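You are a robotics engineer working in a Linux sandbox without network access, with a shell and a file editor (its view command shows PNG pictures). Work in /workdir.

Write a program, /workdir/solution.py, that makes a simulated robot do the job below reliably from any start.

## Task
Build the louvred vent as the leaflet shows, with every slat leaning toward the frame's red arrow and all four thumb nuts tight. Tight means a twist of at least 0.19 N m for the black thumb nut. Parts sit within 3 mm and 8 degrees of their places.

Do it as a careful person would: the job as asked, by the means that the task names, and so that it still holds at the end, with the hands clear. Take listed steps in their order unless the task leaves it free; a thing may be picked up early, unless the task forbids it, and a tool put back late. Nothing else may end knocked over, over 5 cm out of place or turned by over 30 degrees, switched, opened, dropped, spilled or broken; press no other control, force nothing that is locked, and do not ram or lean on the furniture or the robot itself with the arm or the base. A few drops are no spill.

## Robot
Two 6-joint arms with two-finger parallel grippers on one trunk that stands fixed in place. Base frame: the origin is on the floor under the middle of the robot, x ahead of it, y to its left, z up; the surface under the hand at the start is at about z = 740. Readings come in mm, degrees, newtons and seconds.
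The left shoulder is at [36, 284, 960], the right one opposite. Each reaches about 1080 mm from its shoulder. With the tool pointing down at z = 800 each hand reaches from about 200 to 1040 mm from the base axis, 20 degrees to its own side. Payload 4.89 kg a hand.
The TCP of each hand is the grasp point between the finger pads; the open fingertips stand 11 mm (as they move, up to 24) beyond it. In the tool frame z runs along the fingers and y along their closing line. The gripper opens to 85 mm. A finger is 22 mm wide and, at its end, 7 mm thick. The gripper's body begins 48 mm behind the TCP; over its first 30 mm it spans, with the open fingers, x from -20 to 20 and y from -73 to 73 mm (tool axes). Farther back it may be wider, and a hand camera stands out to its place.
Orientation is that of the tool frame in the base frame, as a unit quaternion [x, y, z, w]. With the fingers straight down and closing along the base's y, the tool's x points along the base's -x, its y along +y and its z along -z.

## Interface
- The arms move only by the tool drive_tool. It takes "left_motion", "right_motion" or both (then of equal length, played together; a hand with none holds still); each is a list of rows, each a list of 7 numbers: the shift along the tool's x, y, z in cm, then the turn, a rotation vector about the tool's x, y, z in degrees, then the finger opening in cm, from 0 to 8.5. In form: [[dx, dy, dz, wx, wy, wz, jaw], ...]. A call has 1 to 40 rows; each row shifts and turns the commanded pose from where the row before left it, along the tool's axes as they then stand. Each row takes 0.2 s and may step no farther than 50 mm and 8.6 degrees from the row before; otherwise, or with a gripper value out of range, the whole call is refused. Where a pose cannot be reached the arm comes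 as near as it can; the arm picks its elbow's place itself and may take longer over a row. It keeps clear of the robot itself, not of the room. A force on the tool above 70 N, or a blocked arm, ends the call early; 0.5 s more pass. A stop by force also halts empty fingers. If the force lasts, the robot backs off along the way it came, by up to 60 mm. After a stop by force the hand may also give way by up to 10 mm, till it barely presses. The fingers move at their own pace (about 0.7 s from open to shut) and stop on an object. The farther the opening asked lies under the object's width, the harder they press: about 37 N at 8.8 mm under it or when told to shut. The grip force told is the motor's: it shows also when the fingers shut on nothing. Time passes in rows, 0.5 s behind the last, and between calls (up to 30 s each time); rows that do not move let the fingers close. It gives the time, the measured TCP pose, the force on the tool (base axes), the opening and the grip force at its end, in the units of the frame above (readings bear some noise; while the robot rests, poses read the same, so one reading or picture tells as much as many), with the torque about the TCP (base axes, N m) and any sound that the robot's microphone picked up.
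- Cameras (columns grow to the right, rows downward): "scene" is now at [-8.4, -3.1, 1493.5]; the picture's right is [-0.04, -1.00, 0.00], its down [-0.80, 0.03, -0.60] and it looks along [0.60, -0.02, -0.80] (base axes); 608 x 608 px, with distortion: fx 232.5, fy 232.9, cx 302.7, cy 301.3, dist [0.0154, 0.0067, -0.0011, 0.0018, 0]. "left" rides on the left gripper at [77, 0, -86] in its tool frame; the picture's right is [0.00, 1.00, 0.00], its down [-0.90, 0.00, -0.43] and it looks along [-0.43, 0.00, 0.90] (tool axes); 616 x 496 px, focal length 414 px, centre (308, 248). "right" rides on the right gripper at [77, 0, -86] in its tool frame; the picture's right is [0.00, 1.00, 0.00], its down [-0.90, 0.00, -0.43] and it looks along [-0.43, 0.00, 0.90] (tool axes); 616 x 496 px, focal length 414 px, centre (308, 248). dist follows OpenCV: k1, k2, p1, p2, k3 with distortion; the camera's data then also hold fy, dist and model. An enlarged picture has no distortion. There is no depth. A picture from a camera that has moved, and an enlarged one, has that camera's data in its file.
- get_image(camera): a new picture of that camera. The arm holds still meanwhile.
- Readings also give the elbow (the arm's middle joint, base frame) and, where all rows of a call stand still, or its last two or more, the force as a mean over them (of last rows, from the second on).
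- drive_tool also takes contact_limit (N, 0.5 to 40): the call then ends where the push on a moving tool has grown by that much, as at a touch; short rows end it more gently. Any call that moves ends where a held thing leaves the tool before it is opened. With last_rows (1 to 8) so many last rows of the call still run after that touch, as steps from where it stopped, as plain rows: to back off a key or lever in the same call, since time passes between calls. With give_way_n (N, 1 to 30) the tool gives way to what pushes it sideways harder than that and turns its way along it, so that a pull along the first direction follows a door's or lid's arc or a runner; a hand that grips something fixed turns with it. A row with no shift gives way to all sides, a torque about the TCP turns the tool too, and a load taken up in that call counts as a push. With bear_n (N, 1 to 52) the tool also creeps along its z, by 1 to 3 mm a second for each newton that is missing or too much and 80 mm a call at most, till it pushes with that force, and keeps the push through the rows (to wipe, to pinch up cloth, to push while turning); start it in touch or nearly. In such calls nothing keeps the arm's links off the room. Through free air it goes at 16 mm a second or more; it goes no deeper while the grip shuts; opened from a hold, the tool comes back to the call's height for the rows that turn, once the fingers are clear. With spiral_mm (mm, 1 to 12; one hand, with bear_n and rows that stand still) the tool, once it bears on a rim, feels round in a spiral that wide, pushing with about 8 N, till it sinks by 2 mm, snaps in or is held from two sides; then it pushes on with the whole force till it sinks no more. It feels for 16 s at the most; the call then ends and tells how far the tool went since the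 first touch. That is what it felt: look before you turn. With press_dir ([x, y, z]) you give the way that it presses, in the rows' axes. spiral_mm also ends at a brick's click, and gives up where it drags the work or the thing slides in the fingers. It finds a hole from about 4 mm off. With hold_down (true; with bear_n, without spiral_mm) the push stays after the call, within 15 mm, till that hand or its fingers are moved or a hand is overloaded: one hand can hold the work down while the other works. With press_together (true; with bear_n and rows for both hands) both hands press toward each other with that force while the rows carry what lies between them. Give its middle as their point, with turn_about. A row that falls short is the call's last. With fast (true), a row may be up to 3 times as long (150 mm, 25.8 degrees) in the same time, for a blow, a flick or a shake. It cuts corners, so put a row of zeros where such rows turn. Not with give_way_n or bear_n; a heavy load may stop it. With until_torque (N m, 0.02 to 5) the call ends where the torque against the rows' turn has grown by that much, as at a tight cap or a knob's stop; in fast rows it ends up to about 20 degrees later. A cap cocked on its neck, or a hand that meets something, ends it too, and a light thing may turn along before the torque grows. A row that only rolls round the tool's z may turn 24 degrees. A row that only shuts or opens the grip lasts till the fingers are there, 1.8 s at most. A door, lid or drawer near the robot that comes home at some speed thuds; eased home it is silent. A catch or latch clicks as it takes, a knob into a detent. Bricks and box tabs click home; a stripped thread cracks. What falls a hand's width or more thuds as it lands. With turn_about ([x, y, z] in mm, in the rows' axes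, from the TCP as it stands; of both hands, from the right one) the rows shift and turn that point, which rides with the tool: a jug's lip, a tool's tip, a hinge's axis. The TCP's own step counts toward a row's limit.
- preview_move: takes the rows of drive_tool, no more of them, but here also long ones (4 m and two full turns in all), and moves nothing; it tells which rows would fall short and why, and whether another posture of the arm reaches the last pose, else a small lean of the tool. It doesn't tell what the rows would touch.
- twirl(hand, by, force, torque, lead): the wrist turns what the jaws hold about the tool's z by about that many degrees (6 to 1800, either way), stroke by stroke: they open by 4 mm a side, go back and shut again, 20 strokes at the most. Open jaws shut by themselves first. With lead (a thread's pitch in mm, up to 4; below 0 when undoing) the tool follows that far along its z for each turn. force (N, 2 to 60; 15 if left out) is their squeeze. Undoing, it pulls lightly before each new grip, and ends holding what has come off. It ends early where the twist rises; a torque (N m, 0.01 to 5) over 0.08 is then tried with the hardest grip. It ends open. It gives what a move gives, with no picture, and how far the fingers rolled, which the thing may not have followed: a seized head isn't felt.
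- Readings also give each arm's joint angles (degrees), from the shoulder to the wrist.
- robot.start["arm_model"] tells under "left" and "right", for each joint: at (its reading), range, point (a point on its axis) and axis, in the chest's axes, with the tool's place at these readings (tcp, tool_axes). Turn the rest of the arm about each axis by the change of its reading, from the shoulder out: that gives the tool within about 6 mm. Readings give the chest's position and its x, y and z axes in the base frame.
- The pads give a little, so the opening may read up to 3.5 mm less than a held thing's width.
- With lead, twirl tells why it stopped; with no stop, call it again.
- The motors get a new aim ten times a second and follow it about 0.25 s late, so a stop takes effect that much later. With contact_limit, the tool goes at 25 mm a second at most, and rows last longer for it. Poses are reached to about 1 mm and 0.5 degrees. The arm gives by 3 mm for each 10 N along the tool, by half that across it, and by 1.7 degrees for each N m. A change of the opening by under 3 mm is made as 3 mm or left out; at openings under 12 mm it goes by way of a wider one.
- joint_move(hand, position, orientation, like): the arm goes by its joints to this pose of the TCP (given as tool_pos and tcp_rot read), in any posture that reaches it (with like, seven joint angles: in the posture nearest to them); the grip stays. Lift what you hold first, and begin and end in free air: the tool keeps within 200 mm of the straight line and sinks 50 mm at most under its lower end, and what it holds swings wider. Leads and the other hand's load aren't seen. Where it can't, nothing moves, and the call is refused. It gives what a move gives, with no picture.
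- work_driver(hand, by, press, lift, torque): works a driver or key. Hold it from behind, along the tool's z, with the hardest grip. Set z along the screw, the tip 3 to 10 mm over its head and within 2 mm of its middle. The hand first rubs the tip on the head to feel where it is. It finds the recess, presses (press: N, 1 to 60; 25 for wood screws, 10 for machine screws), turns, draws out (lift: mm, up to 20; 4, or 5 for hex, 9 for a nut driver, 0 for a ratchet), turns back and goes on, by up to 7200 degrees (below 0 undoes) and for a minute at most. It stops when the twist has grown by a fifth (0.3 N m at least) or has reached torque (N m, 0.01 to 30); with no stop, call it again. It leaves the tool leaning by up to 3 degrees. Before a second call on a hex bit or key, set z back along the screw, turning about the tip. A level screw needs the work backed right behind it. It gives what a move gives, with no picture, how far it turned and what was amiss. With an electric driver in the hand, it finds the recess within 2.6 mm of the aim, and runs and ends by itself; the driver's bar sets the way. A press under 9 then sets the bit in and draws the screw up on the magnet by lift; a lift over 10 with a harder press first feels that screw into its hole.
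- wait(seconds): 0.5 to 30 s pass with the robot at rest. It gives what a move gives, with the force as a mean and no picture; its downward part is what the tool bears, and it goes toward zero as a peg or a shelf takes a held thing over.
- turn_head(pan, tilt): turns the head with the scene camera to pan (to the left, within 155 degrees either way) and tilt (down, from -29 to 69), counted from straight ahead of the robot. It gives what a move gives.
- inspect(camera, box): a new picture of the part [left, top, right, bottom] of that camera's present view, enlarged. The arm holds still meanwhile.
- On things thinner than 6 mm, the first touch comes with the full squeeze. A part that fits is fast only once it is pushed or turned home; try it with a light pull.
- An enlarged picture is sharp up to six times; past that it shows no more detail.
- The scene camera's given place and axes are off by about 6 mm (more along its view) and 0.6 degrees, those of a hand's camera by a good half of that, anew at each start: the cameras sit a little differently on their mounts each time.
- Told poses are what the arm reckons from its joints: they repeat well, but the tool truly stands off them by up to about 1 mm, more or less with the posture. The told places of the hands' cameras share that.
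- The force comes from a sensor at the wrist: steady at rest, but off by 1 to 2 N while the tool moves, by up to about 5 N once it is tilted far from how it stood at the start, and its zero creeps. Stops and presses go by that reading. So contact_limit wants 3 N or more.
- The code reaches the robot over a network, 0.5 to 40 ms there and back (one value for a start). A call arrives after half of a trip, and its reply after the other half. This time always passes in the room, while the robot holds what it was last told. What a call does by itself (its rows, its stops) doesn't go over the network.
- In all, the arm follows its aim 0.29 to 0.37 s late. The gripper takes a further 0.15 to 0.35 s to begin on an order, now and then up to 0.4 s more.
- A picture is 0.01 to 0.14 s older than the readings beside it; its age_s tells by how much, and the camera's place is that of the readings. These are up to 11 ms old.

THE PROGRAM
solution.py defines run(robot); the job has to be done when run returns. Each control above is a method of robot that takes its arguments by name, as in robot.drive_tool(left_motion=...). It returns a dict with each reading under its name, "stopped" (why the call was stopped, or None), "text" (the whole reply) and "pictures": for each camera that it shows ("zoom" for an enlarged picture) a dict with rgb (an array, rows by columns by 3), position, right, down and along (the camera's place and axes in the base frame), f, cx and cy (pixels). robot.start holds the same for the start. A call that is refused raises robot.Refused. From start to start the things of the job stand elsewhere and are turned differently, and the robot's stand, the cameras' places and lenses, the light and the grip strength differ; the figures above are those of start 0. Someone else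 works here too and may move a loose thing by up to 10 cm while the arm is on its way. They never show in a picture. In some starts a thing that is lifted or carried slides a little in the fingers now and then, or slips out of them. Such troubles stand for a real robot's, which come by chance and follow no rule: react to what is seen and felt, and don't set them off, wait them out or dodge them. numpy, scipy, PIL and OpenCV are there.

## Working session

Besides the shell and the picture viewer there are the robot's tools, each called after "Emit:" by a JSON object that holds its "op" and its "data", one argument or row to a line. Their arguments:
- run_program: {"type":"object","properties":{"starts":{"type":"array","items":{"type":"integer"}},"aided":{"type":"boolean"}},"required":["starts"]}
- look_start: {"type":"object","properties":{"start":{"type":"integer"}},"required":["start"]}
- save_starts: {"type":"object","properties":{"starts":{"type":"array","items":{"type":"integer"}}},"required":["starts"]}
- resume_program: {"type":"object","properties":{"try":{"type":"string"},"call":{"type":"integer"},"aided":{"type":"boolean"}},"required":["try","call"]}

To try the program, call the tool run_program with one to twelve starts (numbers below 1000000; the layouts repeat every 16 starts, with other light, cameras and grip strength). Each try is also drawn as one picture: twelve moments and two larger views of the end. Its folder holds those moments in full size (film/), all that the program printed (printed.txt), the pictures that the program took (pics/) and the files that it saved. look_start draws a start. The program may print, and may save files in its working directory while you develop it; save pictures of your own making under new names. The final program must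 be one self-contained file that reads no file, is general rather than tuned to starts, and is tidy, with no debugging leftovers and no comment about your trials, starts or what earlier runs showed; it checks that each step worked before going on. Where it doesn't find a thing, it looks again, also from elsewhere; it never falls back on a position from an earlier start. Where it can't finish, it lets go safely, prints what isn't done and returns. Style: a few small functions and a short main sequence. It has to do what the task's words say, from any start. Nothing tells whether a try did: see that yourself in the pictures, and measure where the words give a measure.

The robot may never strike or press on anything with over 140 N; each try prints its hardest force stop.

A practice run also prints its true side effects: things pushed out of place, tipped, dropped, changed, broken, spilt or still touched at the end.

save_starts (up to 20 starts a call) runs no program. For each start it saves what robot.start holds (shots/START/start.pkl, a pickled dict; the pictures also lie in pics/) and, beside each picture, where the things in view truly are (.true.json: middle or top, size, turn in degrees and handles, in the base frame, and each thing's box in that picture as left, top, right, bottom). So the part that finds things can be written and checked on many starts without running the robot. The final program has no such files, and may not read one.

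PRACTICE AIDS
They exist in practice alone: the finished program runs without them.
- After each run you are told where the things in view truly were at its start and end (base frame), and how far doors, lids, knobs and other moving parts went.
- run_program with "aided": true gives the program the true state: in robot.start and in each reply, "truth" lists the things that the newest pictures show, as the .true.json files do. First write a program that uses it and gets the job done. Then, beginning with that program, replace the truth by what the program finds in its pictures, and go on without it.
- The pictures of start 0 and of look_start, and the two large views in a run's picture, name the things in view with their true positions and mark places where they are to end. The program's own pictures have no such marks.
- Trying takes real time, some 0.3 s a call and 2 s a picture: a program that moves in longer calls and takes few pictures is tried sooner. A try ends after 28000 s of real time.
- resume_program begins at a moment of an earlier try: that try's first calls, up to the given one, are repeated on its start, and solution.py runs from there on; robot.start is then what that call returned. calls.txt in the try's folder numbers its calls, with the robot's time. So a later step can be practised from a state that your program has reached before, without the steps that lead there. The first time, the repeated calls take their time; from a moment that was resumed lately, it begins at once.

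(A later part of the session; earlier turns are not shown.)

Emit:
{"op": "run_program", "data": {
  "starts": [16,18,19,21,22,23,24,26,27,28,29,31],
  "aided": true
}}

```text
start 16: the program ran to its end; ended at 99 s after 84 calls; force stops 0; side effects: none; picture: runs/012_start16/film.png
truly, at the start (base frame, mm): vent frame middle [744.0, -106.0, 771.0], turned -93.0 degrees; slotted comb middle [536.0, 230.0, 750.0], turned -95.0 degrees; slotted comb middle [601.0, 220.0, 750.0], turned -92.0 degrees; louvre slat middle [621.0, 430.0, 744.0], turned 157.0 degrees; louvre slat middle [913.0, 299.0, 744.0], turned 3.0 degrees; louvre slat middle [775.0, 267.0, 769.0], turned 90.0 degrees; louvre slat middle [775.0, 223.0, 769.0], turned -90.0 degrees; louvre slat middle [775.0, 193.0, 769.0], turned -90.0 degrees; louvre slat middle [887.0, 60.0, 744.0], turned -12.0 degrees; louvre slat middle [542.0, -24.0, 744.0], turned -157.0 degrees; louvre slat middle [732.0, 73.0, 752.0], turned 102.0 degrees; spacer sleeve middle [555.0, -148.0, 763.0], turned -162.0 degrees; spacer sleeve middle [600.0, -148.0, 763.0], turned 129.0 degrees; spacer sleeve middle [521.0, -174.0, 763.0], turned 72.0 degrees; spacer sleeve middle [802.0, -346.0, 763.0], turned 9.0 degrees; finger guard middle [799.0, -493.0, 751.0], turned -26.0 degrees
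truly, at the end (base frame, mm): vent frame middle [744.0, -106.0, 771.0], turned -93.0 degrees; slotted comb middle [536.0, 230.0, 750.0], turned -95.0 degrees; slotted comb middle [601.0, 220.0, 750.0], turned -92.0 degrees; louvre slat middle [621.0, 430.0, 744.0], turned 157.0 degrees; louvre slat middle [913.0, 299.0, 744.0], turned 3.0 degrees; louvre slat middle [775.0, 267.0, 769.0], turned 90.0 degrees; louvre slat middle [775.0, 223.0, 769.0], turned -90.0 degrees; louvre slat middle [775.0, 193.0, 769.0], turned -90.0 degrees; louvre slat middle [887.0, 60.0, 744.0], turned -12.0 degrees; louvre slat middle [542.0, -24.0, 744.0], turned -157.0 degrees; louvre slat middle [732.0, 73.0, 752.0], turned 102.0 degrees; spacer sleeve middle [555.0, -148.0, 763.0], turned -162.0 degrees; spacer sleeve middle [600.0, -148.0, 763.0], turned 129.0 degrees; spacer sleeve middle [521.0, -174.0, 763.0], turned 72.0 degrees; spacer sleeve middle [802.0, -346.0, 763.0], turned 9.0 degrees; finger guard middle [799.0, -493.0, 751.0], turned -26.0 degrees

start 18: the program ran to its end; ended at 91 s after 84 calls; force stops 0; side effects: none; picture: runs/012_start18/film.png
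truly, at the start (base frame, mm): vent frame middle [675.0, -76.0, 771.0], turned -102.0 degrees; slotted comb middle [513.0, 237.0, 750.0], turned -84.0 degrees; slotted comb middle [594.0, 213.0, 750.0], turned -94.0 degrees; louvre slat middle [725.0, 327.0, 769.0], turned 90.0 degrees; louvre slat middle [707.0, 297.0, 769.0], turned 90.0 degrees; louvre slat middle [725.0, 410.0, 744.0], turned -89.0 degrees; louvre slat middle [725.0, 223.0, 769.0], turned -90.0 degrees; louvre slat middle [725.0, 193.0, 769.0], turned -90.0 degrees; louvre slat middle [447.0, 146.0, 744.0], turned -176.0 degrees; louvre slat middle [725.0, 133.0, 769.0], turned -90.0 degrees; louvre slat middle [725.0, 103.0, 769.0], turned -90.0 degrees; spacer sleeve middle [458.0, -333.0, 763.0], turned -98.0 degrees; spacer sleeve middle [572.0, -505.0, 763.0], turned -179.0 degrees; spacer sleeve middle [468.0, -165.0, 763.0], turned -66.0 degrees; spacer sleeve middle [664.0, -245.0, 763.0], turned 166.0 degrees; finger guard middle [801.0, -421.0, 751.0], turned -167.0 degrees
truly, at the end (base frame, mm): vent frame middle [675.0, -76.0, 771.0], turned -102.0 degrees; slotted comb middle [513.0, 237.0, 750.0], turned -84.0 degrees; slotted comb middle [594.0, 213.0, 750.0], turned -94.0 degrees; louvre slat middle [725.0, 327.0, 769.0], turned 90.0 degrees; louvre slat middle [707.0, 297.0, 769.0], turned 90.0 degrees; louvre slat middle [725.0, 410.0, 744.0], turned -89.0 degrees; louvre slat middle [725.0, 223.0, 769.0], turned -90.0 degrees; louvre slat middle [725.0, 193.0, 769.0], turned -90.0 degrees; louvre slat middle [447.0, 146.0, 744.0], turned -176.0 degrees; louvre slat middle [725.0, 133.0, 769.0], turned -90.0 degrees; louvre slat middle [725.0, 103.0, 769.0], turned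 -90.0 degrees; spacer sleeve middle [458.0, -333.0, 763.0], turned -98.0 degrees; spacer sleeve middle [572.0, -505.0, 763.0], turned -179.0 degrees; spacer sleeve middle [468.0, -165.0, 763.0], turned -66.0 degrees; spacer sleeve middle [664.0, -245.0, 763.0], turned 166.0 degrees; finger guard middle [801.0, -421.0, 751.0], turned -167.0 degrees

start 19: the program ran to its end; ended at 94 s after 84 calls; force stops 0; side effects: none; picture: runs/012_start19/film.png
truly, at the start (base frame, mm): vent frame middle [631.0, -165.0, 771.0], turned 12.0 degrees; slotted comb middle [449.0, 202.0, 750.0], turned 83.0 degrees; slotted comb middle [520.0, 121.0, 750.0], turned -87.0 degrees; louvre slat middle [812.0, 315.0, 744.0], turned 54.0 degrees; louvre slat middle [628.0, 365.0, 744.0], turned -85.0 degrees; louvre slat middle [675.0, 217.0, 769.0], turned 90.0 degrees; louvre slat middle [675.0, 173.0, 769.0], turned -90.0 degrees; louvre slat middle [675.0, 143.0, 769.0], turned -90.0 degrees; louvre slat middle [675.0, 113.0, 769.0], turned -90.0 degrees; louvre slat middle [555.0, 163.0, 744.0], turned -179.0 degrees; louvre slat middle [675.0, 53.0, 769.0], turned -90.0 degrees; spacer sleeve middle [610.0, -568.0, 763.0], turned 17.0 degrees; spacer sleeve middle [414.0, -438.0, 763.0], turned 163.0 degrees; spacer sleeve middle [733.0, -330.0, 763.0], turned 49.0 degrees; spacer sleeve middle [693.0, -349.0, 763.0], turned -112.0 degrees; finger guard middle [754.0, -504.0, 751.0], turned -94.0 degrees
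truly, at the end (base frame, mm): vent frame middle [631.0, -165.0, 771.0], turned 12.0 degrees; slotted comb middle [449.0, 202.0, 750.0], turned 83.0 degrees; slotted comb middle [520.0, 121.0, 750.0], turned -87.0 degrees; louvre slat middle [812.0, 315.0, 744.0], turned 54.0 degrees; louvre slat middle [628.0, 365.0, 744.0], turned -85.0 degrees; louvre slat middle [675.0, 217.0, 769.0], turned 90.0 degrees; louvre slat middle [675.0, 173.0, 769.0], turned -90.0 degrees; louvre slat middle [675.0, 143.0, 769.0], turned -90.0 degrees; louvre slat middle [675.0, 113.0, 769.0], turned -90.0 degrees; louvre slat middle [555.0, 163.0, 744.0], turned -179.0 degrees; louvre slat middle [675.0, 53.0, 769.0], turned -90.0 degrees; spacer sleeve middle [610.0, -568.0, 763.0], turned 17.0 degrees; spacer sleeve middle [414.0, -438.0, 763.0], turned 163.0 degrees; spacer sleeve middle [733.0, -330.0, 763.0], turned 49.0 degrees; spacer sleeve middle [693.0, -349.0, 763.0], turned -112.0 degrees; finger guard middle [754.0, -504.0, 751.0], turned -94.0 degrees

start 21: the program ran to its end; ended at 94 s after 84 calls; force stops 0; side effects: none; picture: runs/012_start21/film.png
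truly, at the start (base frame, mm): vent frame middle [725.0, -26.0, 771.0], turned -89.0 degrees; slotted comb middle [563.0, 231.0, 750.0], turned 92.0 degrees; slotted comb middle [625.0, 243.0, 750.0], turned -86.0 degrees; louvre slat middle [775.0, 377.0, 769.0], turned 90.0 degrees; louvre slat middle [775.0, 347.0, 769.0], turned 90.0 degrees; louvre slat middle [862.0, 303.0, 767.0], turned -92.0 degrees; louvre slat middle [775.0, 273.0, 769.0], turned -90.0 degrees; louvre slat middle [717.0, 482.0, 744.0], turned 49.0 degrees; louvre slat middle [503.0, 199.0, 744.0], turned -174.0 degrees; louvre slat middle [896.0, -51.0, 744.0], turned 24.0 degrees; louvre slat middle [775.0, 153.0, 769.0], turned -90.0 degrees; spacer sleeve middle [637.0, -449.0, 746.0], turned 1.0 degrees; spacer sleeve middle [614.0, -23.0, 763.0], turned 22.0 degrees; spacer sleeve middle [859.0, -161.0, 763.0], turned 151.0 degrees; spacer sleeve middle [681.0, -323.0, 763.0], turned -159.0 degrees; finger guard middle [824.0, -312.0, 751.0], turned -95.0 degrees
truly, at the end (base frame, mm): vent frame middle [725.0, -26.0, 771.0], turned -89.0 degrees; slotted comb middle [563.0, 231.0, 750.0], turned 92.0 degrees; slotted comb middle [625.0, 243.0, 750.0], turned -86.0 degrees; louvre slat middle [775.0, 377.0, 769.0], turned 90.0 degrees; louvre slat middle [775.0, 347.0, 769.0], turned 90.0 degrees; louvre slat middle [862.0, 303.0, 767.0], turned -92.0 degrees; louvre slat middle [775.0, 273.0, 769.0], turned -90.0 degrees; louvre slat middle [717.0, 482.0, 744.0], turned 49.0 degrees; louvre slat middle [503.0, 199.0, 744.0], turned -174.0 degrees; louvre slat middle [896.0, -51.0, 744.0], turned 24.0 degrees; louvre slat middle [775.0, 153.0, 769.0], turned -90.0 degrees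; spacer sleeve middle [637.0, -449.0, 746.0], turned 1.0 degrees; spacer sleeve middle [614.0, -23.0, 763.0], turned 22.0 degrees; spacer sleeve middle [859.0, -161.0, 763.0], turned 151.0 degrees; spacer sleeve middle [681.0, -323.0, 763.0], turned -159.0 degrees; finger guard middle [824.0, -312.0, 751.0], turned -95.0 degrees

start 22: the program ran to its end; ended at 94 s after 84 calls; force stops 0; side effects: none; picture: runs/012_start22/film.png
truly, at the start (base frame, mm): vent frame middle [768.0, -87.0, 771.0], turned 176.0 degrees; slotted comb middle [629.0, 156.0, 750.0], turned -92.0 degrees; slotted comb middle [674.0, 142.0, 750.0], turned -92.0 degrees; louvre slat middle [591.0, 101.0, 744.0], turned -4.0 degrees; louvre slat middle [978.0, 238.0, 744.0], turned -103.0 degrees; louvre slat middle [711.0, 282.0, 744.0], turned -178.0 degrees; louvre slat middle [825.0, 173.0, 769.0], turned -90.0 degrees; louvre slat middle [825.0, 143.0, 769.0], turned -90.0 degrees; louvre slat middle [825.0, 113.0, 769.0], turned -90.0 degrees; louvre slat middle [825.0, 83.0, 769.0], turned -90.0 degrees; louvre slat middle [825.0, 53.0, 769.0], turned -90.0 degrees; spacer sleeve middle [619.0, -240.0, 763.0], turned -177.0 degrees; spacer sleeve middle [577.0, -94.0, 763.0], turned 58.0 degrees; spacer sleeve middle [657.0, -584.0, 763.0], turned -54.0 degrees; spacer sleeve middle [726.0, -304.0, 763.0], turned -68.0 degrees; finger guard middle [868.0, -438.0, 751.0], turned -98.0 degrees
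truly, at the end (base frame, mm): vent frame middle [768.0, -87.0, 771.0], turned 176.0 degrees; slotted comb middle [629.0, 156.0, 750.0], turned -92.0 degrees; slotted comb middle [674.0, 142.0, 750.0], turned -92.0 degrees; louvre slat middle [591.0, 101.0, 744.0], turned -4.0 degrees; louvre slat middle [978.0, 238.0, 744.0], turned -103.0 degrees; louvre slat middle [711.0, 282.0, 744.0], turned -178.0 degrees; louvre slat middle [825.0, 173.0, 769.0], turned -90.0 degrees; louvre slat middle [825.0, 143.0, 769.0], turned -90.0 degrees; louvre slat middle [825.0, 113.0, 769.0], turned -90.0 degrees; louvre slat middle [825.0, 83.0, 769.0], turned -90.0 degrees; louvre slat middle [825.0, 53.0, 769.0], turned -90.0 degrees; spacer sleeve middle [619.0, -240.0, 763.0], turned -177.0 degrees; spacer sleeve middle [577.0, -94.0, 763.0], turned 58.0 degrees; spacer sleeve middle [657.0, -584.0, 763.0], turned -54.0 degrees; spacer sleeve middle [726.0, -304.0, 763.0], turned -68.0 degrees; finger guard middle [868.0, -438.0, 751.0], turned -98.0 degrees

start 23: the program ran to its end; ended at 89 s after 84 calls; force stops 0; side effects: none; picture: runs/012_start23/film.png
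truly, at the start (base frame, mm): vent frame middle [637.0, -129.0, 771.0], turned -88.0 degrees; slotted comb middle [485.0, 153.0, 750.0], turned -108.0 degrees; slotted comb middle [561.0, 195.0, 750.0], turned -92.0 degrees; louvre slat middle [659.0, 383.0, 744.0], turned 70.0 degrees; louvre slat middle [733.0, 83.0, 769.0], turned -90.0 degrees; louvre slat middle [675.0, 217.0, 769.0], turned 90.0 degrees; louvre slat middle [675.0, 173.0, 769.0], turned -90.0 degrees; louvre slat middle [675.0, 143.0, 769.0], turned -90.0 degrees; louvre slat middle [747.0, -140.0, 744.0], turned -175.0 degrees; louvre slat middle [455.0, -84.0, 744.0], turned -14.0 degrees; louvre slat middle [675.0, 53.0, 769.0], turned -90.0 degrees; spacer sleeve middle [487.0, -219.0, 763.0], turned 66.0 degrees; spacer sleeve middle [521.0, -115.0, 763.0], turned 63.0 degrees; spacer sleeve middle [424.0, -325.0, 763.0], turned 86.0 degrees; spacer sleeve middle [510.0, -76.0, 763.0], turned -137.0 degrees; finger guard middle [747.0, -534.0, 751.0], turned -14.0 degrees
truly, at the end (base frame, mm): vent frame middle [637.0, -129.0, 771.0], turned -88.0 degrees; slotted comb middle [485.0, 153.0, 750.0], turned -108.0 degrees; slotted comb middle [561.0, 195.0, 750.0], turned -92.0 degrees; louvre slat middle [659.0, 383.0, 744.0], turned 70.0 degrees; louvre slat middle [733.0, 83.0, 769.0], turned -90.0 degrees; louvre slat middle [675.0, 217.0, 769.0], turned 90.0 degrees; louvre slat middle [675.0, 173.0, 769.0], turned -90.0 degrees; louvre slat middle [675.0, 143.0, 769.0], turned -90.0 degrees; louvre slat middle [747.0, -140.0, 744.0], turned -175.0 degrees; louvre slat middle [455.0, -84.0, 744.0], turned -14.0 degrees; louvre slat middle [675.0, 53.0, 769.0], turned -90.0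 degrees; spacer sleeve middle [487.0, -219.0, 763.0], turned 66.0 degrees; spacer sleeve middle [521.0, -115.0, 763.0], turned 63.0 degrees; spacer sleeve middle [424.0, -325.0, 763.0], turned 86.0 degrees; spacer sleeve middle [510.0, -76.0, 763.0], turned -137.0 degrees; finger guard middle [747.0, -534.0, 751.0], turned -14.0 degrees

start 24: the program ran to its end; ended at 94 s after 84 calls; force stops 0; side effects: none; picture: runs/012_start24/film.png
truly, at the start (base frame, mm): vent frame middle [793.0, -199.0, 771.0], turned -89.0 degrees; slotted comb middle [612.0, 231.0, 750.0], turned -81.0 degrees; slotted comb middle [678.0, 124.0, 750.0], turned -93.0 degrees; louvre slat middle [825.0, 227.0, 769.0], turned 90.0 degrees; louvre slat middle [713.0, 87.0, 744.0], turned 175.0 degrees; louvre slat middle [825.0, 167.0, 769.0], turned 90.0 degrees; louvre slat middle [825.0, 123.0, 769.0], turned -90.0 degrees; louvre slat middle [825.0, 93.0, 769.0], turned -90.0 degrees; louvre slat middle [825.0, 63.0, 769.0], turned -90.0 degrees; louvre slat middle [802.0, 297.0, 744.0], turned 107.0 degrees; louvre slat middle [825.0, 3.0, 769.0], turned -90.0 degrees; spacer sleeve middle [593.0, -200.0, 763.0], turned -146.0 degrees; spacer sleeve middle [660.0, -659.0, 763.0], turned 34.0 degrees; spacer sleeve middle [616.0, -241.0, 763.0], turned 127.0 degrees; spacer sleeve middle [630.0, -155.0, 763.0], turned -28.0 degrees; finger guard middle [836.0, -501.0, 751.0], turned -74.0 degrees
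truly, at the end (base frame, mm): vent frame middle [793.0, -199.0, 771.0], turned -89.0 degrees; slotted comb middle [612.0, 231.0, 750.0], turned -81.0 degrees; slotted comb middle [678.0, 124.0, 750.0], turned -93.0 degrees; louvre slat middle [825.0, 227.0, 769.0], turned 90.0 degrees; louvre slat middle [713.0, 87.0, 744.0], turned 175.0 degrees; louvre slat middle [825.0, 167.0, 769.0], turned 90.0 degrees; louvre slat middle [825.0, 123.0, 769.0], turned -90.0 degrees; louvre slat middle [825.0, 93.0, 769.0], turned -90.0 degrees; louvre slat middle [825.0, 63.0, 769.0], turned -90.0 degrees; louvre slat middle [802.0, 297.0, 744.0], turned 107.0 degrees; louvre slat middle [825.0, 3.0, 769.0], turned -90.0 degrees; spacer sleeve middle [593.0, -200.0, 763.0], turned -146.0 degrees; spacer sleeve middle [660.0, -659.0, 763.0], turned 34.0 degrees; spacer sleeve middle [616.0, -241.0, 763.0], turned 127.0 degrees; spacer sleeve middle [630.0, -155.0, 763.0], turned -28.0 degrees; finger guard middle [836.0, -501.0, 751.0], turned -74.0 degrees

start 26: the program ran to its end; ended at 92 s after 84 calls; force stops 0; side effects: none; picture: runs/012_start26/film.png
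truly, at the start (base frame, mm): vent frame middle [754.0, -92.0, 771.0], turned 25.0 degrees; slotted comb middle [553.0, 181.0, 750.0], turned -80.0 degrees; slotted comb middle [636.0, 275.0, 750.0], turned -92.0 degrees; louvre slat middle [743.0, 416.0, 744.0], turned -178.0 degrees; louvre slat middle [775.0, 297.0, 769.0], turned 90.0 degrees; louvre slat middle [775.0, 267.0, 769.0], turned 90.0 degrees; louvre slat middle [797.0, 391.0, 745.0], turned 168.0 degrees; louvre slat middle [775.0, 193.0, 769.0], turned -90.0 degrees; louvre slat middle [775.0, 163.0, 769.0], turned -90.0 degrees; louvre slat middle [775.0, 133.0, 769.0], turned -90.0 degrees; louvre slat middle [775.0, 103.0, 769.0], turned -90.0 degrees; spacer sleeve middle [520.0, -386.0, 763.0], turned -20.0 degrees; spacer sleeve middle [611.0, -518.0, 763.0], turned 156.0 degrees; spacer sleeve middle [589.0, -275.0, 769.0], turned -46.0 degrees; spacer sleeve middle [558.0, -176.0, 763.0], turned 178.0 degrees; finger guard middle [841.0, -451.0, 751.0], turned 109.0 degrees
truly, at the end (base frame, mm): vent frame middle [754.0, -92.0, 771.0], turned 25.0 degrees; slotted comb middle [553.0, 181.0, 750.0], turned -80.0 degrees; slotted comb middle [636.0, 275.0, 750.0], turned -92.0 degrees; louvre slat middle [743.0, 416.0, 744.0], turned -178.0 degrees; louvre slat middle [775.0, 297.0, 769.0], turned 90.0 degrees; louvre slat middle [775.0, 267.0, 769.0], turned 90.0 degrees; louvre slat middle [797.0, 391.0, 745.0], turned 168.0 degrees; louvre slat middle [775.0, 193.0, 769.0], turned -90.0 degrees; louvre slat middle [775.0, 163.0, 769.0], turned -90.0 degrees; louvre slat middle [775.0, 133.0, 769.0], turned -90.0 degrees; louvre slat middle [775.0, 103.0, 769.0], turned -90.0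 degrees; spacer sleeve middle [520.0, -386.0, 763.0], turned -20.0 degrees; spacer sleeve middle [611.0, -518.0, 763.0], turned 156.0 degrees; spacer sleeve middle [589.0, -275.0, 769.0], turned -46.0 degrees; spacer sleeve middle [558.0, -176.0, 763.0], turned 178.0 degrees; finger guard middle [841.0, -451.0, 751.0], turned 109.0 degrees

start 27: the program ran to its end; ended at 93 s after 84 calls; force stops 0; side effects: none; picture: runs/012_start27/film.png
truly, at the start (base frame, mm): vent frame middle [867.0, -40.0, 771.0], turned -90.0 degrees; slotted comb middle [654.0, -3.0, 750.0], turned -93.0 degrees; slotted comb middle [731.0, 246.0, 750.0], turned -74.0 degrees; louvre slat middle [826.0, 509.0, 744.0], turned 94.0 degrees; louvre slat middle [875.0, 347.0, 769.0], turned 90.0 degrees; louvre slat middle [974.0, 136.0, 757.0], turned 98.0 degrees; louvre slat middle [875.0, 273.0, 769.0], turned -90.0 degrees; louvre slat middle [627.0, 354.0, 744.0], turned 170.0 degrees; louvre slat middle [875.0, 213.0, 769.0], turned -90.0 degrees; louvre slat middle [875.0, 183.0, 769.0], turned -90.0 degrees; louvre slat middle [1045.0, 362.0, 744.0], turned 91.0 degrees; spacer sleeve middle [793.0, -257.0, 763.0], turned -71.0 degrees; spacer sleeve middle [796.0, -425.0, 763.0], turned 72.0 degrees; spacer sleeve middle [774.0, -486.0, 763.0], turned -128.0 degrees; spacer sleeve middle [620.0, -358.0, 763.0], turned 136.0 degrees; finger guard middle [913.0, -383.0, 751.0], turned 85.0 degrees
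truly, at the end (base frame, mm): vent frame middle [867.0, -40.0, 771.0], turned -90.0 degrees; slotted comb middle [654.0, -3.0, 750.0], turned -93.0 degrees; slotted comb middle [731.0, 246.0, 750.0], turned -74.0 degrees; louvre slat middle [826.0, 509.0, 744.0], turned 94.0 degrees; louvre slat middle [875.0, 347.0, 769.0], turned 90.0 degrees; louvre slat middle [974.0, 136.0, 757.0], turned 98.0 degrees; louvre slat middle [875.0, 273.0, 769.0], turned -90.0 degrees; louvre slat middle [627.0, 354.0, 744.0], turned 170.0 degrees; louvre slat middle [875.0, 213.0, 769.0], turned -90.0 degrees; louvre slat middle [875.0, 183.0, 769.0], turned -90.0 degrees; louvre slat middle [1045.0, 362.0, 744.0], turned 91.0 degrees; spacer sleeve middle [793.0, -257.0, 763.0], turned -71.0 degrees; spacer sleeve middle [796.0, -425.0, 763.0], turned 72.0 degrees; spacer sleeve middle [774.0, -486.0, 763.0], turned -128.0 degrees; spacer sleeve middle [620.0, -358.0, 763.0], turned 136.0 degrees; finger guard middle [913.0, -383.0, 751.0], turned 85.0 degrees

start 28: the program ran to its end; ended at 95 s after 84 calls; force stops 0; side effects: none; picture: runs/012_start28/film.png
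truly, at the start (base frame, mm): vent frame middle [672.0, -35.0, 771.0], turned -174.0 degrees; slotted comb middle [611.0, 348.0, 750.0], turned 80.0 degrees; slotted comb middle [674.0, 255.0, 750.0], turned -88.0 degrees; louvre slat middle [935.0, 447.0, 744.0], turned -10.0 degrees; louvre slat middle [825.0, 347.0, 769.0], turned 90.0 degrees; louvre slat middle [740.0, 463.0, 744.0], turned 124.0 degrees; louvre slat middle [825.0, 273.0, 769.0], turned -90.0 degrees; louvre slat middle [825.0, 243.0, 769.0], turned -90.0 degrees; louvre slat middle [710.0, 288.0, 744.0], turned -178.0 degrees; louvre slat middle [825.0, 183.0, 769.0], turned -90.0 degrees; louvre slat middle [801.0, 122.0, 747.0], turned 119.0 degrees; spacer sleeve middle [637.0, -316.0, 769.0], turned -42.0 degrees; spacer sleeve middle [843.0, -31.0, 763.0], turned 161.0 degrees; spacer sleeve middle [577.0, -363.0, 763.0], turned -48.0 degrees; spacer sleeve middle [677.0, -259.0, 769.0], turned 64.0 degrees; finger guard middle [899.0, -384.0, 751.0], turned -164.0 degrees
truly, at the end (base frame, mm): vent frame middle [672.0, -35.0, 771.0], turned -174.0 degrees; slotted comb middle [611.0, 348.0, 750.0], turned 80.0 degrees; slotted comb middle [674.0, 255.0, 750.0], turned -88.0 degrees; louvre slat middle [935.0, 447.0, 744.0], turned -10.0 degrees; louvre slat middle [825.0, 347.0, 769.0], turned 90.0 degrees; louvre slat middle [740.0, 463.0, 744.0], turned 124.0 degrees; louvre slat middle [825.0, 273.0, 769.0], turned -90.0 degrees; louvre slat middle [825.0, 243.0, 769.0], turned -90.0 degrees; louvre slat middle [710.0, 288.0, 744.0], turned -178.0 degrees; louvre slat middle [825.0, 183.0, 769.0], turned -90.0 degrees; louvre slat middle [801.0, 122.0, 747.0], turned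 119.0 degrees; spacer sleeve middle [637.0, -316.0, 769.0], turned -42.0 degrees; spacer sleeve middle [843.0, -31.0, 763.0], turned 161.0 degrees; spacer sleeve middle [577.0, -363.0, 763.0], turned -48.0 degrees; spacer sleeve middle [677.0, -259.0, 769.0], turned 64.0 degrees; finger guard middle [899.0, -384.0, 751.0], turned -164.0 degrees

start 29: the program ran to its end; ended at 93 s after 84 calls; force stops 0; side effects: none; picture: runs/012_start29/film.png
truly, at the start (base frame, mm): vent frame middle [712.0, 15.0, 771.0], turned -95.0 degrees; slotted comb middle [505.0, 316.0, 750.0], turned -77.0 degrees; slotted comb middle [575.0, 305.0, 750.0], turned -89.0 degrees; louvre slat middle [710.0, 545.0, 744.0], turned 53.0 degrees; louvre slat middle [725.0, 397.0, 769.0], turned 90.0 degrees; louvre slat middle [654.0, 462.0, 744.0], turned -83.0 degrees; louvre slat middle [725.0, 323.0, 769.0], turned -90.0 degrees; louvre slat middle [613.0, 312.0, 744.0], turned -178.0 degrees; louvre slat middle [479.0, 52.0, 744.0], turned -167.0 degrees; louvre slat middle [725.0, 233.0, 769.0], turned -90.0 degrees; louvre slat middle [725.0, 203.0, 769.0], turned -90.0 degrees; spacer sleeve middle [546.0, -97.0, 763.0], turned 56.0 degrees; spacer sleeve middle [502.0, -139.0, 763.0], turned 140.0 degrees; spacer sleeve middle [461.0, -138.0, 763.0], turned 56.0 degrees; spacer sleeve middle [488.0, -79.0, 763.0], turned 23.0 degrees; finger guard middle [721.0, -261.0, 751.0], turned -91.0 degrees
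truly, at the end (base frame, mm): vent frame middle [712.0, 15.0, 771.0], turned -95.0 degrees; slotted comb middle [505.0, 316.0, 750.0], turned -77.0 degrees; slotted comb middle [575.0, 305.0, 750.0], turned -89.0 degrees; louvre slat middle [710.0, 545.0, 744.0], turned 53.0 degrees; louvre slat middle [725.0, 397.0, 769.0], turned 90.0 degrees; louvre slat middle [654.0, 462.0, 744.0], turned -83.0 degrees; louvre slat middle [725.0, 323.0, 769.0], turned -90.0 degrees; louvre slat middle [613.0, 312.0, 744.0], turned -178.0 degrees; louvre slat middle [479.0, 52.0, 744.0], turned -167.0 degrees; louvre slat middle [725.0, 233.0, 769.0], turned -90.0 degrees; louvre slat middle [725.0, 203.0, 769.0], turned -90.0 degrees; spacer sleeve middle [546.0, -97.0, 763.0], turned 56.0 degrees; spacer sleeve middle [502.0, -139.0, 763.0], turned 140.0 degrees; spacer sleeve middle [461.0, -138.0, 763.0], turned 56.0 degrees; spacer sleeve middle [488.0, -79.0, 763.0], turned 23.0 degrees; finger guard middle [721.0, -261.0, 751.0], turned -91.0 degrees

start 31: the program ran to its end; ended at 92 s after 84 calls; force stops 0; side effects: none; picture: runs/012_start31/film.png
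truly, at the start (base frame, mm): vent frame middle [636.0, -65.0, 771.0], turned -88.0 degrees; slotted comb middle [453.0, 279.0, 750.0], turned -100.0 degrees; slotted comb middle [521.0, 204.0, 750.0], turned -85.0 degrees; louvre slat middle [675.0, 327.0, 769.0], turned 90.0 degrees; louvre slat middle [675.0, 297.0, 769.0], turned 90.0 degrees; louvre slat middle [573.0, 453.0, 744.0], turned 133.0 degrees; louvre slat middle [786.0, 64.0, 744.0], turned 0.0 degrees; louvre slat middle [636.0, 223.0, 768.0], turned -90.0 degrees; louvre slat middle [675.0, 163.0, 769.0], turned -90.0 degrees; louvre slat middle [675.0, 133.0, 769.0], turned -90.0 degrees; louvre slat middle [794.0, -108.0, 744.0], turned -8.0 degrees; spacer sleeve middle [541.0, -575.0, 763.0], turned 24.0 degrees; spacer sleeve middle [421.0, -354.0, 763.0], turned 95.0 degrees; spacer sleeve middle [707.0, -234.0, 763.0], turned -80.0 degrees; spacer sleeve middle [522.0, -334.0, 769.0], turned -102.0 degrees; finger guard middle [718.0, -466.0, 751.0], turned -78.0 degrees
truly, at the end (base frame, mm): vent frame middle [636.0, -65.0, 771.0], turned -88.0 degrees; slotted comb middle [453.0, 279.0, 750.0], turned -100.0 degrees; slotted comb middle [521.0, 204.0, 750.0], turned -85.0 degrees; louvre slat middle [675.0, 327.0, 769.0], turned 90.0 degrees; louvre slat middle [675.0, 297.0, 769.0], turned 90.0 degrees; louvre slat middle [573.0, 453.0, 744.0], turned 133.0 degrees; louvre slat middle [786.0, 64.0, 744.0], turned 0.0 degrees; louvre slat middle [636.0, 223.0, 768.0], turned -90.0 degrees; louvre slat middle [675.0, 163.0, 769.0], turned -90.0 degrees; louvre slat middle [675.0, 133.0, 769.0], turned -90.0 degrees; louvre slat middle [794.0, -108.0, 744.0], turned -8.0 degrees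; spacer sleeve middle [541.0, -575.0, 763.0], turned 24.0 degrees; spacer sleeve middle [421.0, -354.0, 763.0], turned 95.0 degrees; spacer sleeve middle [707.0, -234.0, 763.0], turned -80.0 degrees; spacer sleeve middle [522.0, -334.0, 769.0], turned -102.0 degrees; finger guard middle [718.0, -466.0, 751.0], turned -78.0 degrees
```

```bash
cd /workdir; mkdir -p data; for d in runs/012_*; do cp $d/data.pkl data/${d##*start}.pkl; done; ls -la data | head -20
```

```text
total 198956
drwxr-xr-x 2 agent agent     4096 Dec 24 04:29 .
drwxr-xr-x 9 agent agent     4096 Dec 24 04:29 ..
-rw-r--r-- 1 agent agent 15003753 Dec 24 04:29 16.pkl
-rw-r--r-- 1 agent agent 15960077 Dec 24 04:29 18.pkl
-rw-r--r-- 1 agent agent 16391583 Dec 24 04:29 19.pkl
-rw-r--r-- 1 agent agent 18867963 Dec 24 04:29 21.pkl
-rw-r--r-- 1 agent agent 16066791 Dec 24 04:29 22.pkl
-rw-r--r-- 1 agent agent 18555798 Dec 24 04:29 23.pkl
-rw-r--r-- 1 agent agent 18385363 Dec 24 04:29 24.pkl
-rw-r--r-- 1 agent agent 17125187 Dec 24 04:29 26.pkl
-rw-r--r-- 1 agent agent 15949221 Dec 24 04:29 27.pkl
-rw-r--r-- 1 agent agent 17677421 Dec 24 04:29 28.pkl
-rw-r--r-- 1 agent agent 16667499 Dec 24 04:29 29.pkl
-rw-r--r-- 1 agent agent 17051582 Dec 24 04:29 31.pkl
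```

```bash
cd /workdir && ls && cat dev/lib1.py && cat dev/collect.py | tail -80 && ls data runs
```

```text
data
dev
mont.py
pics
runs
shots
solution.py
start0
tmp
import numpy as np, cv2, pickle
from scipy.spatial.transform import Rotation
np.set_printoptions(precision=2, suppress=True, linewidth=170)
def shift(x=0,y=0,z=0):
    T=np.eye(4); T[:3,3]=x,y,z; return T
def turn(x=0,y=0,z=0):
    T=np.eye(4); T[:3,:3]=Rotation.from_rotvec([x,y,z],degrees=True).as_matrix(); return T
def rotvec(T): return Rotation.from_matrix(T[:3,:3]).as_rotvec(degrees=True)
inv=np.linalg.inv; norm=np.linalg.norm
DOWN=turn(y=180)
def tip(w): return np.sqrt(57.5**2-(w/2-5.7)**2)-33.2
def wrap(a): return (a+180)%360-180
def lean_yaw(T):
    ax=np.cross([0,0,-1.],T[:3,2]); s=norm(ax)
    lean=ax/max(s,1e-9)*np.degrees(np.arctan2(s,-T[2,2]))
    return lean, rotvec(turn(*-lean)@T@DOWN)[2]
MOUNT=shift(76.8,0,-86.2)@turn(y=-25.5)@turn(z=90)
class Arm:
    def __init__(s,robot,side):
        s.robot=robot; s.side=side; s.sign=1 if side=='left' else -1; s.read(robot.start); s.jaw=min(85,s.width)
    def read(s,r):
        s.r=r; h=s.side
        s.pose=shift(*r[h+'_tool_pos']); s.pose[:3,:3]=Rotation.from_quat(r[h+'_tcp_rot']).as_matrix()
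        s.force=np.array(r[h+'_force']); s.torque=np.array(r[h+'_wrist_torque']); s.width=r[h+'_grip_width']; s.q=np.array(r[h+'_joint angles']); s.gf=r[h+'_grasp_force']
        return r
    def posture(s,T):
        w=T[:3,3]-242*T[:3,2]-[60,420*s.sign,960]
        az=np.arctan2(w[1],w[0])+s.sign*np.arcsin(min(1,134/np.hypot(*w[:2])))
        n=np.array([-np.sin(az),np.cos(az),0]); a=np.cross(T[:3,2],n); bend=norm(a); a/=bend
        return norm(w+134*s.sign*n-100*a), np.degrees(np.arctan2(-T[:3,1]@a,-T[:3,0]@a)), np.degrees(az), bend
    def reaches(s,T):
        d,roll,az,bend=s.posture(T); return 200<d<808 and abs(roll)<168 and bend>.3
    def drive(s,rows,**k):
        return s.read(s.robot.drive_tool(**{s.side+'_motion':[[float(x) for x in r] for r in rows]},**k))
    def path(s,A,B,step):
        (l0,y0),(l1,y1)=lean_yaw(A),lean_yaw(B)
        a,b=s.posture(A),s.posture(B); guess=b[1]+b[2]-a[1]-a[2]
        dy=guess+wrap(y1-y0-guess)
        n=int(np.ceil(max(1e-6,norm(B[:3,3]-A[:3,3])/step,(abs(dy)+norm(l1-l0))/8.4)))
        return [shift(*(A[:3,3]*(1-t)+B[:3,3]*t))@turn(*(l0+t*(l1-l0)))@turn(z=y0+t*dy)@DOWN for t in np.arange(1,n+1)/n]
    def move(s,*goals,step=40,jaw=None,**k):
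        if jaw is not None: s.jaw=jaw
        P=[s.pose]
        for g in goals: P+=s.path(P[-1],g,step)
        rows=[[*(D[:3,3]/10),*rotvec(D),s.jaw/10] for D in (inv(a)@b for a,b in zip(P,P[1:]))]
        for i in range(0,len(rows),40):
            r=s.drive(rows[i:i+40],**k)
            if r['stopped']: break
        return r
    def settle(s,T):
        for i in range(3):
            d=T[:3,3]-s.pose[:3,3]; w=rotvec(T@inv(s.pose))
            d=np.round(d)*(abs(d)>.6); w=np.round(w*2)/2*(abs(w)>.33)
            if not d.any() and not w.any(): break
            R=s.pose[:3,:3].T; s.drive([[*(R@d/10),*(R@w),s.jaw/10]])
    def grip(s,jaw,n=1):
        s.jaw=jaw; return s.drive([[0,0,0,0,0,0,jaw/10]]*n)
    def pic(s): return s.robot.get_image(camera=s.side)['pictures'][s.side]
    def show(s,tag=''):
        extra={k:v for k,v in s.r.items() if not k.startswith(('left','right','chest','head','text','time','pict','stopped','truth'))}
        print(tag,s.side[0],'p',s.pose[:3,3],'F',s.force,'T',s.torque,'w',s.width,'gf',s.gf,'t',s.r['time_s'],s.r['stopped'] or '',extra or '')
def scene_zoom(robot,pt,half=50):
    p=robot.start['pictures']['scene']; d=np.array(pt)-p['position']
    u=p['cx']+p['f']*(d@p['right'])/(d@p['along']); v=p['cy']+p['f']*(d@p['down'])/(d@p['along'])
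    return robot.inspect(camera='scene',box=[int(u-half),int(v-half),int(u+half),int(v+half)])
        s.robot=robot; s.side=side; s.sign=1 if side=='left' else -1; s.read(robot.start); s.jaw=min(85,s.width)
    def read(s,r):
        s.r=r; h=s.side
        s.pose=shift(*r[h+'_tool_pos']); s.pose[:3,:3]=Rotation.from_quat(r[h+'_tcp_rot']).as_matrix()
        s.force=np.array(r[h+'_force']); s.torque=np.array(r[h+'_wrist_torque']); s.width=r[h+'_grip_width']; s.q=np.array(r[h+'_joint angles']); s.gf=r[h+'_grasp_force']
        return r
    def posture(s,T):
        w=T[:3,3]-242*T[:3,2]-[60,420*s.sign,960]
        az=np.arctan2(w[1],w[0])+s.sign*np.arcsin(min(1,134/np.hypot(*w[:2])))
        n=np.array([-np.sin(az),np.cos(az),0]); a=np.cross(T[:3,2],n); bend=norm(a); a/=bend
        return norm(w+134*s.sign*n-100*a), np.degrees(np.arctan2(-T[:3,1]@a,-T[:3,0]@a)), np.degrees(az), bend
    def reaches(s,T):
        d,roll,az,bend=s.posture(T); return 200<d<808 and abs(roll)<168 and bend>.3
    def drive(s,rows,**k):
        return s.read(s.robot.drive_tool(**{s.side+'_motion':[[float(x) for x in r] for r in rows]},**k))
    def path(s,A,B,step):
        (l0,y0),(l1,y1)=lean_yaw(A),lean_yaw(B)
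        a,b=s.posture(A),s.posture(B); guess=b[1]+b[2]-a[1]-a[2]
        dy=guess+wrap(y1-y0-guess)
        n=int(np.ceil(max(1e-6,norm(B[:3,3]-A[:3,3])/step,(abs(dy)+norm(l1-l0))/8.4)))
        return [shift(*(A[:3,3]*(1-t)+B[:3,3]*t))@turn(*(l0+t*(l1-l0)))@turn(z=y0+t*dy)@DOWN for t in np.arange(1,n+1)/n]
    def move(s,*goals,step=40,jaw=None,**k):
        if jaw is not None: s.jaw=jaw
        P=[s.pose]
        for g in goals: P+=s.path(P[-1],g,step)
        rows=[[*(D[:3,3]/10),*rotvec(D),s.jaw/10] for D in (inv(a)@b for a,b in zip(P,P[1:]))]
        for i in range(0,len(rows),40):
            r=s.drive(rows[i:i+40],**k)
            if r['stopped']: break
        return r
    def settle(s,T):
        for i in range(3):
            d=T[:3,3]-s.pose[:3,3]; w=rotvec(T@inv(s.pose))
            d=np.round(d)*(abs(d)>.6); w=np.round(w*2)/2*(abs(w)>.33)
            if not d.any() and not w.any(): break
            R=s.pose[:3,:3].T; s.drive([[*(R@d/10),*(R@w),s.jaw/10]])
    def grip(s,jaw,n=1):
        s.jaw=jaw; return s.drive([[0,0,0,0,0,0,jaw/10]]*n)
    def pic(s): return s.robot.get_image(camera=s.side)['pictures'][s.side]
    def show(s,tag=''):
        extra={k:v for k,v in s.r.items() if not k.startswith(('left','right','chest','head','text','time','pict','stopped','truth'))}
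        print(tag,s.side[0],'p',s.pose[:3,3],'F',s.force,'T',s.torque,'w',s.width,'gf',s.gf,'t',s.r['time_s'],s.r['stopped'] or '',extra or '')
def scene_zoom(robot,pt,half=50):
    p=robot.start['pictures']['scene']; d=np.array(pt)-p['position']
    u=p['cx']+p['f']*(d@p['right'])/(d@p['along']); v=p['cy']+p['f']*(d@p['down'])/(d@p['along'])
    return robot.inspect(camera='scene',box=[int(u-half),int(v-half),int(u+half),int(v+half)])
def run(robot):
    L=Arm(robot,'left'); R=Arm(robot,'right'); log=[]; things={}
    def note(r,tag,A=None,t=None):
        p=list(r['pictures'].values())[0]
        for x in r['truth']: things.setdefault((x['name'],round(x['centre'][0]/3),round(x['centre'][1]/3)),x)
        p=dict(p); p['rgb']=cv2.imencode('.png',p['rgb'])[1]
        log.append(dict(tag=tag,pic=p,thing=t,side=A and A.side,pose=A and A.pose.copy(),width=A and A.width))
    def snap(A,tag,t=None): note(robot.get_image(camera=A.side),tag,A,t)
    park=lambda A: A.move(shift(480,580*A.sign,1060)@DOWN,step=49)
    park(L); park(R); robot.turn_head(pan=-3,tilt=47)
    r=robot.get_image(camera='scene'); note(r,'scene'); p=r['pictures']['scene']
    for y in (400,130,-150,-450):
        d=np.array([700,y,750])-p['position']; z=d@p['along']; h=260*p['f']/z
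        u=p['cx']+p['f']*(d@p['right'])/z; v=p['cy']+p['f']*(d@p['down'])/z
        note(robot.inspect(camera='scene',box=[int(u-h),int(v-h),int(u+h),int(v+h)]),'zoom')
    def view(A,c,d,yaw):
        az=np.arctan2(c[1]-420*A.sign,c[0]-60)
        for lean in range(0,41,8):
            T=shift(*c)@turn(lean*np.sin(az),-lean*np.cos(az))@turn(z=yaw)@DOWN@turn(y=-25.5+6)@shift(z=-d)@turn(y=-6)@turn(z=90)@inv(MOUNT)
            if A.reaches(T): return T
    T=list(things.values()); F=[t for t in T if 'frame' in t['name']][0]
    for A in (L,R):
        for d,yaw,jaw in [(330,0,85),(330,60*A.sign,20),(330,-60*A.sign,50)]:
            V=view(A,[*F['centre'][:2],745],d,yaw)
            if V is not None: A.move(V,step=49,jaw=jaw); snap(A,'cal',F)
        for t in sorted(T,key=lambda t:t['centre'][1]):
            c=t['centre']
            if t is F or (c[1]>0)!=(A is L): continue
            n=t['name'].split()[-1]; yaw={'slat':t['yaw']+90,'comb':t['yaw'],'guard':t['yaw']}.get(n,40); yaw=(yaw+90)%180-90
            for tag,d,y in [('far',300,0),('near',205,yaw)]:
                V=view(A,c,d,y)
                if V is not None: A.move(V,step=49,jaw=40); snap(A,tag,t)
        A.move(shift(z=100)@A.pose); park(A)
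    pickle.dump(dict(log=log,things=list(things.values())),open('data.pkl','wb'))
data:
16.pkl
18.pkl
19.pkl
21.pkl
22.pkl
23.pkl
24.pkl
26.pkl
27.pkl
28.pkl
29.pkl
31.pkl

runs:
002_start0
003_start0
004_start0
005_start0
005_start16
005_start32
006_start0
007_start0
008_start0
009_start2
010_start13
010_start29
010_start45
011_start13
011_start29
012_start16
012_start18
012_start19
012_start21
012_start22
012_start23
012_start24
012_start26
012_start27
012_start28
012_start29
012_start31
```

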